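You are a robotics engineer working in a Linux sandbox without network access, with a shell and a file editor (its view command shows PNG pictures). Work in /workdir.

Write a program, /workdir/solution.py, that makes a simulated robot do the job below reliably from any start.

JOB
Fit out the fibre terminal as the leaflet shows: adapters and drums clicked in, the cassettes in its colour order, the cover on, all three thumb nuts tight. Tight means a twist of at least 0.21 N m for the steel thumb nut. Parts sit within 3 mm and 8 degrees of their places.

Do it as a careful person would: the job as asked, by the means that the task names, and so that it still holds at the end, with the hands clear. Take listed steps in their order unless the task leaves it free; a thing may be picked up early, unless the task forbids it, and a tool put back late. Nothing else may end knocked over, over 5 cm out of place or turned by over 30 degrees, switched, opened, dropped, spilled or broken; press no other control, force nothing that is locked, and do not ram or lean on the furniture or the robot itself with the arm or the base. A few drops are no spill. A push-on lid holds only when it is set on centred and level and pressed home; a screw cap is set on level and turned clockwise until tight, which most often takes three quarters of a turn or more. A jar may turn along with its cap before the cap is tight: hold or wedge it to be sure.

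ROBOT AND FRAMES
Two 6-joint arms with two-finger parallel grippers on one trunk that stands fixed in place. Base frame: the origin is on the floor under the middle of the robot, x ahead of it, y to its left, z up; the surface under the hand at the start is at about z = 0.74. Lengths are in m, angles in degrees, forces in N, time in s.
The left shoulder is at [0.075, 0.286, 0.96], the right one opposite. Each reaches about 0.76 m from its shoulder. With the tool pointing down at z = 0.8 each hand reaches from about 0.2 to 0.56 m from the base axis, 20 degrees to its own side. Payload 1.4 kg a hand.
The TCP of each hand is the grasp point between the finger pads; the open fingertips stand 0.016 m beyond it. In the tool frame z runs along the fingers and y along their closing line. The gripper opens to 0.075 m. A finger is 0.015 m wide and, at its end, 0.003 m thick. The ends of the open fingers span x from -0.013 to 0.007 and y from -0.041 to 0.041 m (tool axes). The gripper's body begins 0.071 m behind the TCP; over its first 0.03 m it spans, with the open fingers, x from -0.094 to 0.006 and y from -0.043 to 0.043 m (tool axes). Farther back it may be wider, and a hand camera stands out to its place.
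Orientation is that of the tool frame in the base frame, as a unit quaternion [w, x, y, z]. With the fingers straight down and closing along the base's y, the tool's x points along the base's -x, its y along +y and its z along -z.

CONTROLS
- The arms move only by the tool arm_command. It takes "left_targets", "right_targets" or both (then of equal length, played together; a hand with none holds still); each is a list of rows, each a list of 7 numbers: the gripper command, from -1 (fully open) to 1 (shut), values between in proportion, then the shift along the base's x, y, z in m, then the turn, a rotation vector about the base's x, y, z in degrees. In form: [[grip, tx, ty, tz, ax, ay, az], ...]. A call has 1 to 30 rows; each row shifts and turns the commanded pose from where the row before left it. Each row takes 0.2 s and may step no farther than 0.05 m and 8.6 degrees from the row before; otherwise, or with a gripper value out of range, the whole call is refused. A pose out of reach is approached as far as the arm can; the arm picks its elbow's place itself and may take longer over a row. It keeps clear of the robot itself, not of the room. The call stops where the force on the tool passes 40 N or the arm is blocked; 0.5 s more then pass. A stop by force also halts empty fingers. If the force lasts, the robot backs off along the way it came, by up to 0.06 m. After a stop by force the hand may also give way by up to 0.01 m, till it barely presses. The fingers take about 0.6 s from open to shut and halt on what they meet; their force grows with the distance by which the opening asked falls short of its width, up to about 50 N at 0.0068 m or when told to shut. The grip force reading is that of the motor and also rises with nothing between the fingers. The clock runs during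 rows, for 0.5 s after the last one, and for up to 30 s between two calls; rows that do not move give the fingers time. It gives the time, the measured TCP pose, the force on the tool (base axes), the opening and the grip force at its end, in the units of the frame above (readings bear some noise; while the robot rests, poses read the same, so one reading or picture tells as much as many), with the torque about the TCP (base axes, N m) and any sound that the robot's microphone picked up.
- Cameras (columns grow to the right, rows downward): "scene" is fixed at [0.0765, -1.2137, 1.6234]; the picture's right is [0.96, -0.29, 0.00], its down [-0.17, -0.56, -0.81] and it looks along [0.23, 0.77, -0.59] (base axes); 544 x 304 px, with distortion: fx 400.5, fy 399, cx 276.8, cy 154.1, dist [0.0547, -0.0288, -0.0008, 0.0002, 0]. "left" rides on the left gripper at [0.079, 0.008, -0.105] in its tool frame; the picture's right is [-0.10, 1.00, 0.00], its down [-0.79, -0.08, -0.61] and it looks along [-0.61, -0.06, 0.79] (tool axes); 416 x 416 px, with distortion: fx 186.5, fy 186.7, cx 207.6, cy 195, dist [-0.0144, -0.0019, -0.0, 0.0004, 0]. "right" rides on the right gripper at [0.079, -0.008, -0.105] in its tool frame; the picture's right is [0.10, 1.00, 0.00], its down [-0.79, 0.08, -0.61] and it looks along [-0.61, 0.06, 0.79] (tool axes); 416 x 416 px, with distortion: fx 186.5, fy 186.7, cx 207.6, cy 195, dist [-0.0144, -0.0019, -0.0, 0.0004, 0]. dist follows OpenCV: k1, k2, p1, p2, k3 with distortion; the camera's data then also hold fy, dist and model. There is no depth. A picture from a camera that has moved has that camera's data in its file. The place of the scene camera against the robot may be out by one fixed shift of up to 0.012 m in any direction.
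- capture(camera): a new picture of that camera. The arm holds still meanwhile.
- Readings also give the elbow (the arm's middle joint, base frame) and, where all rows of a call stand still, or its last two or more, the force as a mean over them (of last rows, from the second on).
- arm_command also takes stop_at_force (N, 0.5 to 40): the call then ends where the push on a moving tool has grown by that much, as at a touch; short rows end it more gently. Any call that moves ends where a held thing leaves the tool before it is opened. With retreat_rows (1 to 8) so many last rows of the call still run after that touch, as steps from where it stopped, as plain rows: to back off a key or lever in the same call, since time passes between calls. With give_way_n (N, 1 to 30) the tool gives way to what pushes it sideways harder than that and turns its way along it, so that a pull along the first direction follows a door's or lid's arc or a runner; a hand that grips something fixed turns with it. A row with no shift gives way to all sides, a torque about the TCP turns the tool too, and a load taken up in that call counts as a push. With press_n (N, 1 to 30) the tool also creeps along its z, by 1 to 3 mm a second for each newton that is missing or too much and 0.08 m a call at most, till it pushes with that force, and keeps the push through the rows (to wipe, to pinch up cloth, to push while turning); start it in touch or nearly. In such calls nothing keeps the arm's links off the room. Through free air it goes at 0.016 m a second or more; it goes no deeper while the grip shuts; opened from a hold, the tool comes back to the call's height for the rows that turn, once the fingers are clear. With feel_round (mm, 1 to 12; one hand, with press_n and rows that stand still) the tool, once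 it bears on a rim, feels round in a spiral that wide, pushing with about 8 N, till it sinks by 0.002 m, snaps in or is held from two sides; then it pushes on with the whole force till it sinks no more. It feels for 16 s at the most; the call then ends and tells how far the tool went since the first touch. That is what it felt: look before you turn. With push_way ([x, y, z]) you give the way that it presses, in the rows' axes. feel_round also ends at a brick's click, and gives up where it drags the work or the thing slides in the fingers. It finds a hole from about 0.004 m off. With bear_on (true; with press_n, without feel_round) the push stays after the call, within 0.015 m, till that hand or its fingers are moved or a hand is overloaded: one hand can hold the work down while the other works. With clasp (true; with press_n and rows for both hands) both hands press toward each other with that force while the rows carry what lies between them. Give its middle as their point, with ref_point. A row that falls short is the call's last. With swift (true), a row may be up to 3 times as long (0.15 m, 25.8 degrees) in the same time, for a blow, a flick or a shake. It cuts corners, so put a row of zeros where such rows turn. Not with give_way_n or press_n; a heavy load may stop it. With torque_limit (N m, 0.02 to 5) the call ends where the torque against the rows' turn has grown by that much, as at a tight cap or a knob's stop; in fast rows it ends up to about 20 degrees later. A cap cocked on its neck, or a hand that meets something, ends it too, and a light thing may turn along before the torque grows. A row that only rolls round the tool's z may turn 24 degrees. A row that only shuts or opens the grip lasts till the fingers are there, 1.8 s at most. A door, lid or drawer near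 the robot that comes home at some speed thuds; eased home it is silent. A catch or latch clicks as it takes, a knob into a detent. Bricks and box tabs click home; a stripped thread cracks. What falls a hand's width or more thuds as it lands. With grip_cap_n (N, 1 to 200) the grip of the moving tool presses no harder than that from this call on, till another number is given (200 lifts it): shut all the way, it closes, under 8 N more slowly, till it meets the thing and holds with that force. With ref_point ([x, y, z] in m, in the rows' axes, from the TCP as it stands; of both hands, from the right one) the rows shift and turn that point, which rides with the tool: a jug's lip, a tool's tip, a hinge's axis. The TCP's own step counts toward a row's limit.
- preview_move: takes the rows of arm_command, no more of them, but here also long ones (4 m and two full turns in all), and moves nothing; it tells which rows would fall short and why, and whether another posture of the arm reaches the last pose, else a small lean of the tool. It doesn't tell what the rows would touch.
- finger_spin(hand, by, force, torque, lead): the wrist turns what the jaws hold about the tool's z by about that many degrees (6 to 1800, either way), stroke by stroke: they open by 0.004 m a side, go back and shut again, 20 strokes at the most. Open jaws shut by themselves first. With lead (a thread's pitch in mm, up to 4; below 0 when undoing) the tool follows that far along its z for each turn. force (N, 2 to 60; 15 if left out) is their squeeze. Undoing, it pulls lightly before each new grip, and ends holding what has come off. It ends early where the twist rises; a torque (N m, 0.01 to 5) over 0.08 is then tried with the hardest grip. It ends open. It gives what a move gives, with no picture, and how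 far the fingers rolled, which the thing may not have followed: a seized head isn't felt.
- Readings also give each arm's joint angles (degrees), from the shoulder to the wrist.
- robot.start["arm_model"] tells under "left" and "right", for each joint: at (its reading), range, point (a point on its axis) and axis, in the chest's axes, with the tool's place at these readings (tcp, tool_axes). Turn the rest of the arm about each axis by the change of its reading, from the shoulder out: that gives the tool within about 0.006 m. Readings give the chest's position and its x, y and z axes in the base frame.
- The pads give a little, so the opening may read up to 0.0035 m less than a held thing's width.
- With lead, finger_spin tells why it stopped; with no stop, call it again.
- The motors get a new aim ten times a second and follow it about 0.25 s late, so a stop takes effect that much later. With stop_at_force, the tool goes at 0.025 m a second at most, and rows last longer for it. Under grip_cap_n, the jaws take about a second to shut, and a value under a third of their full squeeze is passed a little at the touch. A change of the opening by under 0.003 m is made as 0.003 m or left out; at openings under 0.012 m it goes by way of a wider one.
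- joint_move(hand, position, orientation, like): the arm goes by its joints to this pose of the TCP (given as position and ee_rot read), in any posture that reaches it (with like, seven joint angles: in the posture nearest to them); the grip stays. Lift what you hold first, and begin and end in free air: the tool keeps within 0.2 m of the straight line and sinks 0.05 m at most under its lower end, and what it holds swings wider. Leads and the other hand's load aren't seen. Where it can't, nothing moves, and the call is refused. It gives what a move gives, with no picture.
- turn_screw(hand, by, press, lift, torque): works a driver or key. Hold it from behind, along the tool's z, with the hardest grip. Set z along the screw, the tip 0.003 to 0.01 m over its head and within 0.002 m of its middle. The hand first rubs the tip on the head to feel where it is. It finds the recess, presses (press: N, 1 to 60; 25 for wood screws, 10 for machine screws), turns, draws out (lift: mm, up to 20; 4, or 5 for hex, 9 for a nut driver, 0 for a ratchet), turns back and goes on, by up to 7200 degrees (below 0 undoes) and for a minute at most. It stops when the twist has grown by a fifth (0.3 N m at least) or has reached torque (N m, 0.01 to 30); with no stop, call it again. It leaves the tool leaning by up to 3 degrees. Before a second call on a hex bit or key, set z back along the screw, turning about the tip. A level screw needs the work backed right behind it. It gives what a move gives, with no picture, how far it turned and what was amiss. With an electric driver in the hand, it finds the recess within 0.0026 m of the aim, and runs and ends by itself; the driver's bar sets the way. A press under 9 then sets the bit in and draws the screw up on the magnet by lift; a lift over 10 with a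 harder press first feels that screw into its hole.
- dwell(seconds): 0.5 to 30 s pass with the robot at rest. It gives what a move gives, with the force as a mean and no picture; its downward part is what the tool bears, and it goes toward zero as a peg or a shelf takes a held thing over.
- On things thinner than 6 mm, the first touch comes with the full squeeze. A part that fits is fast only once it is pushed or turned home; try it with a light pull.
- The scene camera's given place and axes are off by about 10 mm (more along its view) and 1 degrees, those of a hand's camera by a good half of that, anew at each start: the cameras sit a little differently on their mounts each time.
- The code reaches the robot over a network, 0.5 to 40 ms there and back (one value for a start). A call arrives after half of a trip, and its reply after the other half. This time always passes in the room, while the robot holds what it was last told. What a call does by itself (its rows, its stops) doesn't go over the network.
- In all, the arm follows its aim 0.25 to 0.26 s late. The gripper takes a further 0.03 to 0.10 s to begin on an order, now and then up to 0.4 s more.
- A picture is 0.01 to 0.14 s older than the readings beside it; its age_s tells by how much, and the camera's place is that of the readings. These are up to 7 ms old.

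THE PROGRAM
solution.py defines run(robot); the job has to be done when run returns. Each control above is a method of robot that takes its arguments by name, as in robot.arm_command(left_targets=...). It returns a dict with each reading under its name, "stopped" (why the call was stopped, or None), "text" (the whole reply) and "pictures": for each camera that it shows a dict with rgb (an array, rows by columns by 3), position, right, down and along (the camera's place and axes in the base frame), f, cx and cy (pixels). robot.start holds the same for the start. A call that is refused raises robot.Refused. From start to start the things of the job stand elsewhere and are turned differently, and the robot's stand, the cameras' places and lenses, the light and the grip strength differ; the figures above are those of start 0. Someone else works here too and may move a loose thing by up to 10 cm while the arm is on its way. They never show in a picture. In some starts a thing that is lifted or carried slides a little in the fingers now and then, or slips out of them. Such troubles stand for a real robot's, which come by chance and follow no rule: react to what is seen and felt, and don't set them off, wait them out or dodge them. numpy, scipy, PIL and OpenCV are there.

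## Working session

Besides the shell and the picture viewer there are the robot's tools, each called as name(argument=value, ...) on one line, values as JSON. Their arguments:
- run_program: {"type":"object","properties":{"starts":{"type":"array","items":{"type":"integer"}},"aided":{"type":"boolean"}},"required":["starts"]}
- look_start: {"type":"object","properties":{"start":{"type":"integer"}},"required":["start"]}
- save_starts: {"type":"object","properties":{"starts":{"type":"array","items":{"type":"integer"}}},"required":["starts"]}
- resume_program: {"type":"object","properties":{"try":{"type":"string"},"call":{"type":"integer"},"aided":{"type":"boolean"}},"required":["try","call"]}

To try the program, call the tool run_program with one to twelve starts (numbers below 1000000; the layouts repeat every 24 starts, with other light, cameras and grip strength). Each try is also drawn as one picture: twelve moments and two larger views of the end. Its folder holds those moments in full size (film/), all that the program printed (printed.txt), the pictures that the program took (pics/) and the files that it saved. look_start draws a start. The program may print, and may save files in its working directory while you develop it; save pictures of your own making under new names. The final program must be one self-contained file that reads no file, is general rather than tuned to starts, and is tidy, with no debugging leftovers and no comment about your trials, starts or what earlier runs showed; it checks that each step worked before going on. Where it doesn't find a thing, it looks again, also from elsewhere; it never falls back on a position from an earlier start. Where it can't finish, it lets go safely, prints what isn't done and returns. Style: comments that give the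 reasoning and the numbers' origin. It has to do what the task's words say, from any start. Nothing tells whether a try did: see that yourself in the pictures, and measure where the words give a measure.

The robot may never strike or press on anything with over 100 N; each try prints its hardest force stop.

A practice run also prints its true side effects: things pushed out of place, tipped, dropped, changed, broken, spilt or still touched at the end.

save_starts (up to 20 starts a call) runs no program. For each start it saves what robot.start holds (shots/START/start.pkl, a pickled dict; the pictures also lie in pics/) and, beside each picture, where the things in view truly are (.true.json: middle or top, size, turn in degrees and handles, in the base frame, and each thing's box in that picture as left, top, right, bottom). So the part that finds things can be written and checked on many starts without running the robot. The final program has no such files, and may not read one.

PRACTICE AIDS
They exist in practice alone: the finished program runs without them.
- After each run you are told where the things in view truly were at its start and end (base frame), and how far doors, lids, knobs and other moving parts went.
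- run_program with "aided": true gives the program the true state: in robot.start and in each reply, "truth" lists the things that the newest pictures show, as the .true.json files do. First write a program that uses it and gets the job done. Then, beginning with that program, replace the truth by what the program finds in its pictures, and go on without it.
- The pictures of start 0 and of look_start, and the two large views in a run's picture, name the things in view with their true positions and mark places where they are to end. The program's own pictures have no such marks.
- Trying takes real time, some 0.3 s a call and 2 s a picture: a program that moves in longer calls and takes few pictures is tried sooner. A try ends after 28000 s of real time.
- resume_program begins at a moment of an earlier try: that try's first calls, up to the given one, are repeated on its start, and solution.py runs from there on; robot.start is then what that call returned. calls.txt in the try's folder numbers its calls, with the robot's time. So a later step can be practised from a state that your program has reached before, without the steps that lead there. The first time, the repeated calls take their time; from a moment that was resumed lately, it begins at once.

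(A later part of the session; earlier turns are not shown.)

```bash
cd /workdir; sed -n 250,496p src/d_vision.py; cat dev/ed.py
```

```text
def find_housing(shot):
    """The housing's pose in a picture from above, or None.

    It is sought as a pale, colourless oblong on the blue table; the fit of its
    inner ribs and pins then tells it from the leaflet and shows how it is turned.
    """
    xs, ys = np.arange(200, 900, 6), np.arange(-500, 500, 6)
    view, seen = shot.plan_view(xs, ys, 15)
    blueness = (view[..., 2] - view[..., 0]) / (view.mean(-1) + 10)
    pale = (blueness < np.percentile(blueness[seen], 75) / 3) & (view.min(-1) > 90)
    pale &= np.hypot(xs[:, None] - shot.pose[0, 3], ys - shot.pose[1, 3]) < 1.3 * shot.pose[2, 3] + 150
    guess = best_oblong(np.where(pale, 1, -1) * seen * (xs[:, None] < 800), xs, ys, HOUSING.half, (5, 25), range(0, 180, 6))
    results = [(guess, 0)]

    def attempt(pose, reach, tries):
        if results[0][1] < 0.75:
            results.append(refind_housing(shot, pose, reach, tries=tries))
            results.sort(key=lambda result: -result[1])

    # The oblong may be 50 mm off where the picture cuts a part of the housing away.
    for shift in sorted(patch(span(45, 45), span(45, 45), 0), key=np.linalg.norm):
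        for quarter in range(4):
            attempt(moved(guess, shift) @ flat(0, 0, quarter * 90 * DEG), 25, 2)
    # Before calibration the table may seem tipped by 6 degrees and 25 mm too high or low.
    doubts = [sign * size * np.eye(6)[i] for i, size in ((2, 15), (3, 5 * DEG), (4, 5 * DEG)) for sign in (1, -1)]
    for (pose, _), doubt in itertools.product(results[:6], doubts):
        attempt(slid_along_view(shot, pose, doubt), 10, 1)
    pose, share = results[0]
    DEV.fit(shot, 'housing', pose, share, 'find')  #dbg
    return pose if share > 0.7 else None


def slid_along_view(shot, pose, step):
    """The pose after a step, put back on its line of sight."""
    eye, changed = shot.pose[:3, 3], nudged(pose, step)
    sight = pose[:3, 3] - eye
    return frame(eye + sight * (changed[2, 3] - eye[2]) / sight[2], changed[:3, :3])


def refind_housing(shot, guess, reach, others=(), tries=3, shape=HOUSING.shape):
    """Fit the housing within reach (mm) and reach / 4 degrees of a guess, however it is tipped."""
    poses = around(guess, span(reach, 2.5), span(reach / 4, 1.5))
    return shot.search(shape, poses, UNKNOWN, others, tries, (6, 5, 4, 3, 2, 2, 1.5))


def paint_match(shot, kind, poses, others=(), akin=False):
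    """How well the kind's colours lie at each pose, up to 1, and how much of it would be in view (1 is ample).

    Its marks should show their colours, and a border round the first should not.
    """
    def hits(colour, points):
        points = apply(poses, points)
        seen = shot.shows(points, others)
        u, v = np.moveaxis(np.rint(shot.pixels(points) * seen[..., None]).astype(int), -1, 0)
        return np.array([shot.colours[AKIN.get(colour, colour) if akin else colour][v, u] & seen, seen])

    def share(hit, seen):
        return hit.sum(1) / np.maximum(seen.sum(1), 1), seen.mean(1)

    colour, points = kind.marks[0]
    ways = circle(24) if kind.round else circle(24) / abs(circle(24)).max(1, keepdims=True)
    border = (points.mean(0) + ways * (np.ptp(points, axis=0) / 2 + 7)) * [1, 1, 0]
    top, foot = (hits(colour, border + (LID if kind is COVER else z) * UP) for z in (kind.height, 0))
    # On the camera's side the part's flank shows, so there the border lies at its foot.
    # From close by it is less clear which side that is, and both heights have to agree.
    middle = apply(poses, [points.mean(0)])
    facing = ((apply(poses, border) - middle) * (shot.pose[:3, 3] - middle))[..., :2].sum(-1) > 0
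    spill, border_seen = share(*(top & foot if akin else np.where(facing, foot, top)))
    shares, seen = np.array([share(*hits(colour, points)) for colour, points in kind.marks]).transpose(1, 0, 2)
    return (shares[0] + shares.mean(0)) / 2 - 2 * spill, np.min([seen.min(0) / 0.5, seen[0] / 0.8, border_seen / 0.6], 0)


def best_painted(shot, kind, poses, others=(), akin=False):
    """The middle one of the poses at which the kind's colours lie best, and its match."""
    match = paint_match(shot, kind, poses, others, akin)[0]
    best = np.flatnonzero(match > match.max() - 0.03)
    corners = apply(poses[best], kind.corners).reshape(len(best), -1)
    i = best[np.linalg.norm(corners - corners.mean(0), axis=1).argmin()]
    return poses[i], match[i]


def spot(shot, kind, z, others=()):
    """Poses at the height z where the picture shows the kind's colours, with their matches."""
    colour, points = kind.marks[0]
    middle = points.mean(0)
    size = np.sqrt(np.prod(np.ptp(points[:, :2], axis=0) + 4))
    reach = span(max(1.3 * shot.pose[2, 3], 280), 2)
    xs, ys = (shot.pose[i, 3] + reach for i in (0, 1))
    grid = np.stack(np.broadcast_arrays(xs[:, None], ys, z + middle[2]), -1)
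    mask = shot.sample(shot.pixels(grid), shot.colours[colour].astype(np.float32)) * shot.shows(grid)
    blobs = cv2.GaussianBlur(mask, (0, 0), size / 7) - 0.8 * cv2.GaussianBlur(mask, (0, 0), size / 3.5)
    peaks = np.argwhere((blobs == cv2.dilate(blobs, np.ones((9, 9)))) & (blobs > 0.2))
    found = []
    for i, j in sorted(peaks, key=lambda peak: -blobs[tuple(peak)])[:2 * kind.count + 8 + 40 * shot.reddened]:
        turns = [0] if kind.round else span(175, 7) if kind is COVER else span(85, 15)
        step = max(3, size / 10)
        poses = around(flat(xs[i], ys[j], 0, z), span(max(3 * step, 11), step), turns) @ frame(-middle * [1, 1, 0])
        pose, match = best_painted(shot, kind, poses)
        if match > 0.2:
            poses = around(pose, span(step, step / 3), [0] if kind.round else span(12, 3))
            pose = best_painted(shot, kind, poses)[0]
            match, seen = (value[0] for value in paint_match(shot, kind, pose[None], others))
            # What is half hidden, as behind the housing, has to match better.
            found += [(match, pose)] if match > (0.35 if seen > 1 else 0.6 if seen > 0.55 else 1) else []
    found.sort(key=lambda spot: -spot[0])
    return [spot for i, spot in enumerate(found) if all(apart(spot[1], p) > 1.4 * kind.radius for _, p in found[:i])]


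# ------------------------------------------------------------ fallen parts

class Clues:
    """What a picture shows of a part that may lie any way up, once the known things are discounted."""

    def __init__(self, shot, kind, known):
        self.shot, self.kind = shot, kind
        self.points, self.normals, colours = kind.skin
        names, self.coats = np.unique([AKIN.get(colour, colour) for colour in colours], return_inverse=True)
        self.paint = np.array([np.where(shot.colours[name], 1.0, -1.0) * ~shot.fingers for name in names])
        fresh = (self.paint > 0) & (names != "plain")[:, None, None]
        lines, taken = np.zeros((2, *shot.fingers.shape), np.uint8)
        for thing in known:
            outline = np.zeros_like(taken)
            corners = np.clip(shot.pixels(apply(thing.place, thing.kind.corners)), -2000, 2000)
            cv2.fillConvexPoly(outline, cv2.convexHull(corners.astype(np.int32)), 1)
            if not thing.seat and thing.kind not in (HOUSING, COVER):  # its place is less well known
                outline = cv2.dilate(outline, np.ones((9, 9)))
            fresh[np.isin(names, [AKIN.get(colour, colour) for colour in set(thing.kind.skin[2])])] &= outline == 0
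            if thing.kind in (HOUSING, COVER):
                u, v = shot.pixels(apply(thing.pose, shot.visible(thing.kind.shape, thing.pose)[0])).round().astype(int).T
                lines[v, u] = 1
            else:
                taken |= outline
        self.fresh = fresh.any(0)
        # The shade along a wall is a broad slope, which taking off the neighbourhood's mean does away with.
        grain = shot.grain - cv2.GaussianBlur(shot.grain.real, (0, 0), 3) - 1j * cv2.GaussianBlur(shot.grain.imag, (0, 0), 3)
        self.grain = 1.3 * grain * (1 - cv2.dilate(lines, np.ones((3, 3))))
        odd = 1.5 * abs(grain) ** 2 * (1 - cv2.dilate(lines | taken | shot.fingers, np.ones((5, 5))))
        own = cv2.dilate((self.paint[names != "plain"] > 0).any(0).astype(np.uint8), np.ones((3, 3)))
        self.hint = (odd * own + self.fresh).astype(np.float32)
        self.screens = [(thing.kind.shape, thing.place) for thing in known if thing.kind is not COVER]
        self.size = np.prod(np.ptp(self.points, axis=0)) ** (1 / 3)

    def votes(self, points):
        """How much each point looks like the part's middle, and whether it is in view."""
        shot = self.shot
        blur = self.size / 3 * shot.focal[0] / np.linalg.norm(points - shot.pose[:3, 3], axis=1).min()
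        blobs = cv2.GaussianBlur(self.hint, (0, 0), blur) - 0.5 * cv2.GaussianBlur(self.hint, (0, 0), 3 * blur)
        seen = shot.shows(points)
        u, v = np.rint(shot.pixels(points) * seen[:, None]).astype(int).T
        return np.sqrt(np.maximum(blobs[v, u], 0)) * seen, seen

    def rate(self, pose, reach):
        """How well the part's edges and colours agree with the picture within reach (mm) of
        this pose, across the line of sight, and the place of its middle where they do best."""
        shot, middle = self.shot, apply(pose, self.kind.middle)
        sight = middle - shot.pose[:3, 3]
        ways = np.linalg.svd(sight[None])[2][1:]
        shifts = np.transpose(mesh(*[span(reach, reach / 5)] * 2)) @ ways
        moves = shot.pixels(middle + shifts) - shot.pixels(middle)

        def at(uv):
            return np.rint(np.clip(uv + moves[:, None], 0, shot.size - 1)).astype(int).T[::-1]

        # Edges count by the pixels that they take up, so that more of them explain more.
        points, ways, _ = self.kind.shape.edges(apply(inverse(pose), shot.pose[:3, 3]))
        uv, normal, _ = shot.normals(pose, points, ways)
        pixel = np.linalg.norm(sight) / shot.focal[0]
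        once = np.unique(np.rint(uv * min(1, 2 * pixel) / 2) @ [1, 1j], return_index=True)[1]
        edges = ((normal[once, 0] - 1j * normal[once, 1]) ** 2 @ self.grain[tuple(at(uv[once]))]).real
        edges /= np.sqrt(len(once) * 6 * self.kind.radius / max(1, 2 * pixel))
        # Its own colours should fill its outline, and not spill over it.
        facing = -self.normals @ pose[:3, :3].T @ sight / np.linalg.norm(sight)
        front = np.flatnonzero(facing > 0.2)[::2]
        inside = facing[front] @ self.paint[(self.coats[front, None], *at(shot.pixels(apply(pose, self.points[front]))))]
        outward = circle(24)[:, :2]
        border = uv[(uv @ outward.T).argmax(0)]
        border = np.vstack([border + 2.5 * outward, (border + np.roll(border, 1, 0)) / 2 + 2.5 * outward])
        scores = edges + 0.3 * inside / facing[front].sum() - 0.4 * self.fresh[tuple(at(border))].mean(0)
        return scores.max(), middle + shifts[scores.argmax()]

    def sureness(self, pose):
        """The share of its edges that the picture shows, less what it lacks of its colours, and
        more where they are not those of a known thing."""
        spread = np.repeat([2, 2 * DEG], 3)
        pose, share = self.shot.fit(self.kind.shape, pose, spread, (2, 1.5), self.screens)
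        points = apply(pose, self.points)
        front = ((self.shot.pose[:3, 3] - points) * (self.normals @ pose[:3, :3].T)).sum(1) > 0
        front &= self.shot.shows(points, self.screens)
        u, v = np.rint(self.shot.pixels(points[front])).astype(int).T
        DEV.fit(self.shot, self.kind.name, pose, share, 'lie')  #dbg
        painted, fresh = np.sum([self.paint[self.coats[front], v, u] > 0, self.fresh[v, u]], 1) / (front.sum() + 1)
        return share - 0.5 * max(0.7 - painted, 0) + 0.15 * fresh


def crossing(clues, points):
    """The point nearest to the lines of sight through these, one in each picture."""
    ways = np.array([point - clue.shot.pose[:3, 3] for clue, point in zip(clues, points)])
    across = 1.002 * np.eye(3) - ways[:, :, None] * ways[:, None] / (ways ** 2).sum(1)[:, None, None]
    return np.linalg.solve(across.sum(0), np.einsum("nij,nj->i", across, points))


def best_lie(clues, points, attitudes, reach, housing):
    """The pose of a part near one of these points, by improving on the best of these attitudes.

    On the table it lies on a face; in the housing it may lean on things, but not be in them.
    """
    kind, chance = clues[0].kind, np.random.default_rng(0)
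    eye = np.mean([clue.shot.pose[:3, 3] for clue in clues], 0)

    def aboard(middle):
        return HOUSING.beyond(housing, middle) < 8

    def grounded(R, middle):
        lowest = middle[2] + ((kind.skin[0] - kind.middle) @ R[2]).min() - 0.5
        rise = np.clip(lowest, *((FLOOR, 70) if aboard(middle) else (0, 4))) - lowest
        return middle + (eye - middle) * rise / (eye - middle)[2]

    def rated(R, middle, reach):
        pose = frame(grounded(R, middle) - R @ kind.middle, R)
        scores, places = zip(*[clue.rate(pose, reach) for clue in clues])
        faces = [R[2, 2], np.hypot(*R[2, :2])] if kind.round else R[2]
        askew = min(np.arccos(min(np.abs(faces).max(), 1)) / DEG, 15) * (0.002 if aboard(middle) else 0.008)
        middle = grounded(R, crossing(clues, places))
        skin = apply(inverse(housing) @ frame(middle, R), kind.skin[0][::13] - kind.middle)
        return np.mean(scores) - askew - 0.3 * np.mean(np.clip(-3 * HOUSING.hull.distance(skin), 0, 4)), R, middle

    results = [rated(R, point, reach) for point in points for R in attitudes]
    for turn, reach, count in ((0, 3, 60), (8, 3 + reach / 10, 12), (5, 2.5, 6), (3, 2, 3), (2, 2, 1)):
        results = sorted(results, key=lambda result: -result[0])[:count]
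        for i, (_, R, middle) in enumerate(results):
            results[i] = rated(R, middle, reach)
            for step in chance.normal(0, turn * DEG, (10 * bool(turn), 3)):
                _, R, middle = results[i]
                results[i] = max(results[i], rated(rot_by(step) @ R, middle, reach), key=lambda result: result[0])
    _, R, middle = results[0]
    DEV('rate', results[0][0])  #dbg
    return frame(middle - R @ kind.middle, R)


def all_attitudes(kind):
    """Attitudes 22.5 degrees apart; those that the part's symmetry makes alike come once."""
    attitudes = []
    for lean in np.arange(9) * 22.5 * DEG:
        count = 1 if kind.round else max(1, 2 * round(4 * np.sin(lean)))
        yaws = [0] if kind.round and abs(np.sin(lean)) < 0.1 else np.arange(16) * 22.5 * DEG
        attitudes += [rot(2, yaw) @ rot(1, lean) @ rot(2, i * np.pi / count) for yaw in yaws for i in range(count)]
    return attitudes
"""edit helper: sub(old,new) finds the one source file that holds old"""
import glob
def sub(old,new,count=1):
    hits=[p for p in glob.glob('/workdir/src/*.py') if old in open(p).read()]
    assert len(hits)==1,(len(hits),old[:80]); s=open(hits[0]).read(); assert count==0 or s.count(old)==count,(s.count(old),old[:80])
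    open(hits[0],'w').write(s.replace(old,new))
def cut(a,b,new):
    """replace from marker a up to (not including) marker b"""
    hits=[p for p in glob.glob('/workdir/src/*.py') if a in open(p).read()]
    assert len(hits)==1,(len(hits),a); s=open(hits[0]).read(); i=s.index(a); j=len(s) if b is None else s.index(b,i+1)
    open(hits[0],'w').write(s[:i]+new+s[j:])
```

```bash
cd /workdir; wc -l src/*; cat build
```

```text
   193 src/a_base.py
   113 src/b_shapes.py
   267 src/c_parts.py
   496 src/d_vision.py
   251 src/e_arm.py
   442 src/f_bench.py
   577 src/g_hands.py
   639 src/h_plan.py
  2978 total
#!/bin/bash
# dev/lib.py: all parts with the debug lines; final.py: without them
cd /workdir; (echo "import sys; sys.path.insert(0,'/workdir/dev'); from devtools import DEV"; cat src/[a-z]_*.py) > dev/lib.py
cat src/[a-z]_*.py | grep -v '#dbg' > final.py
```

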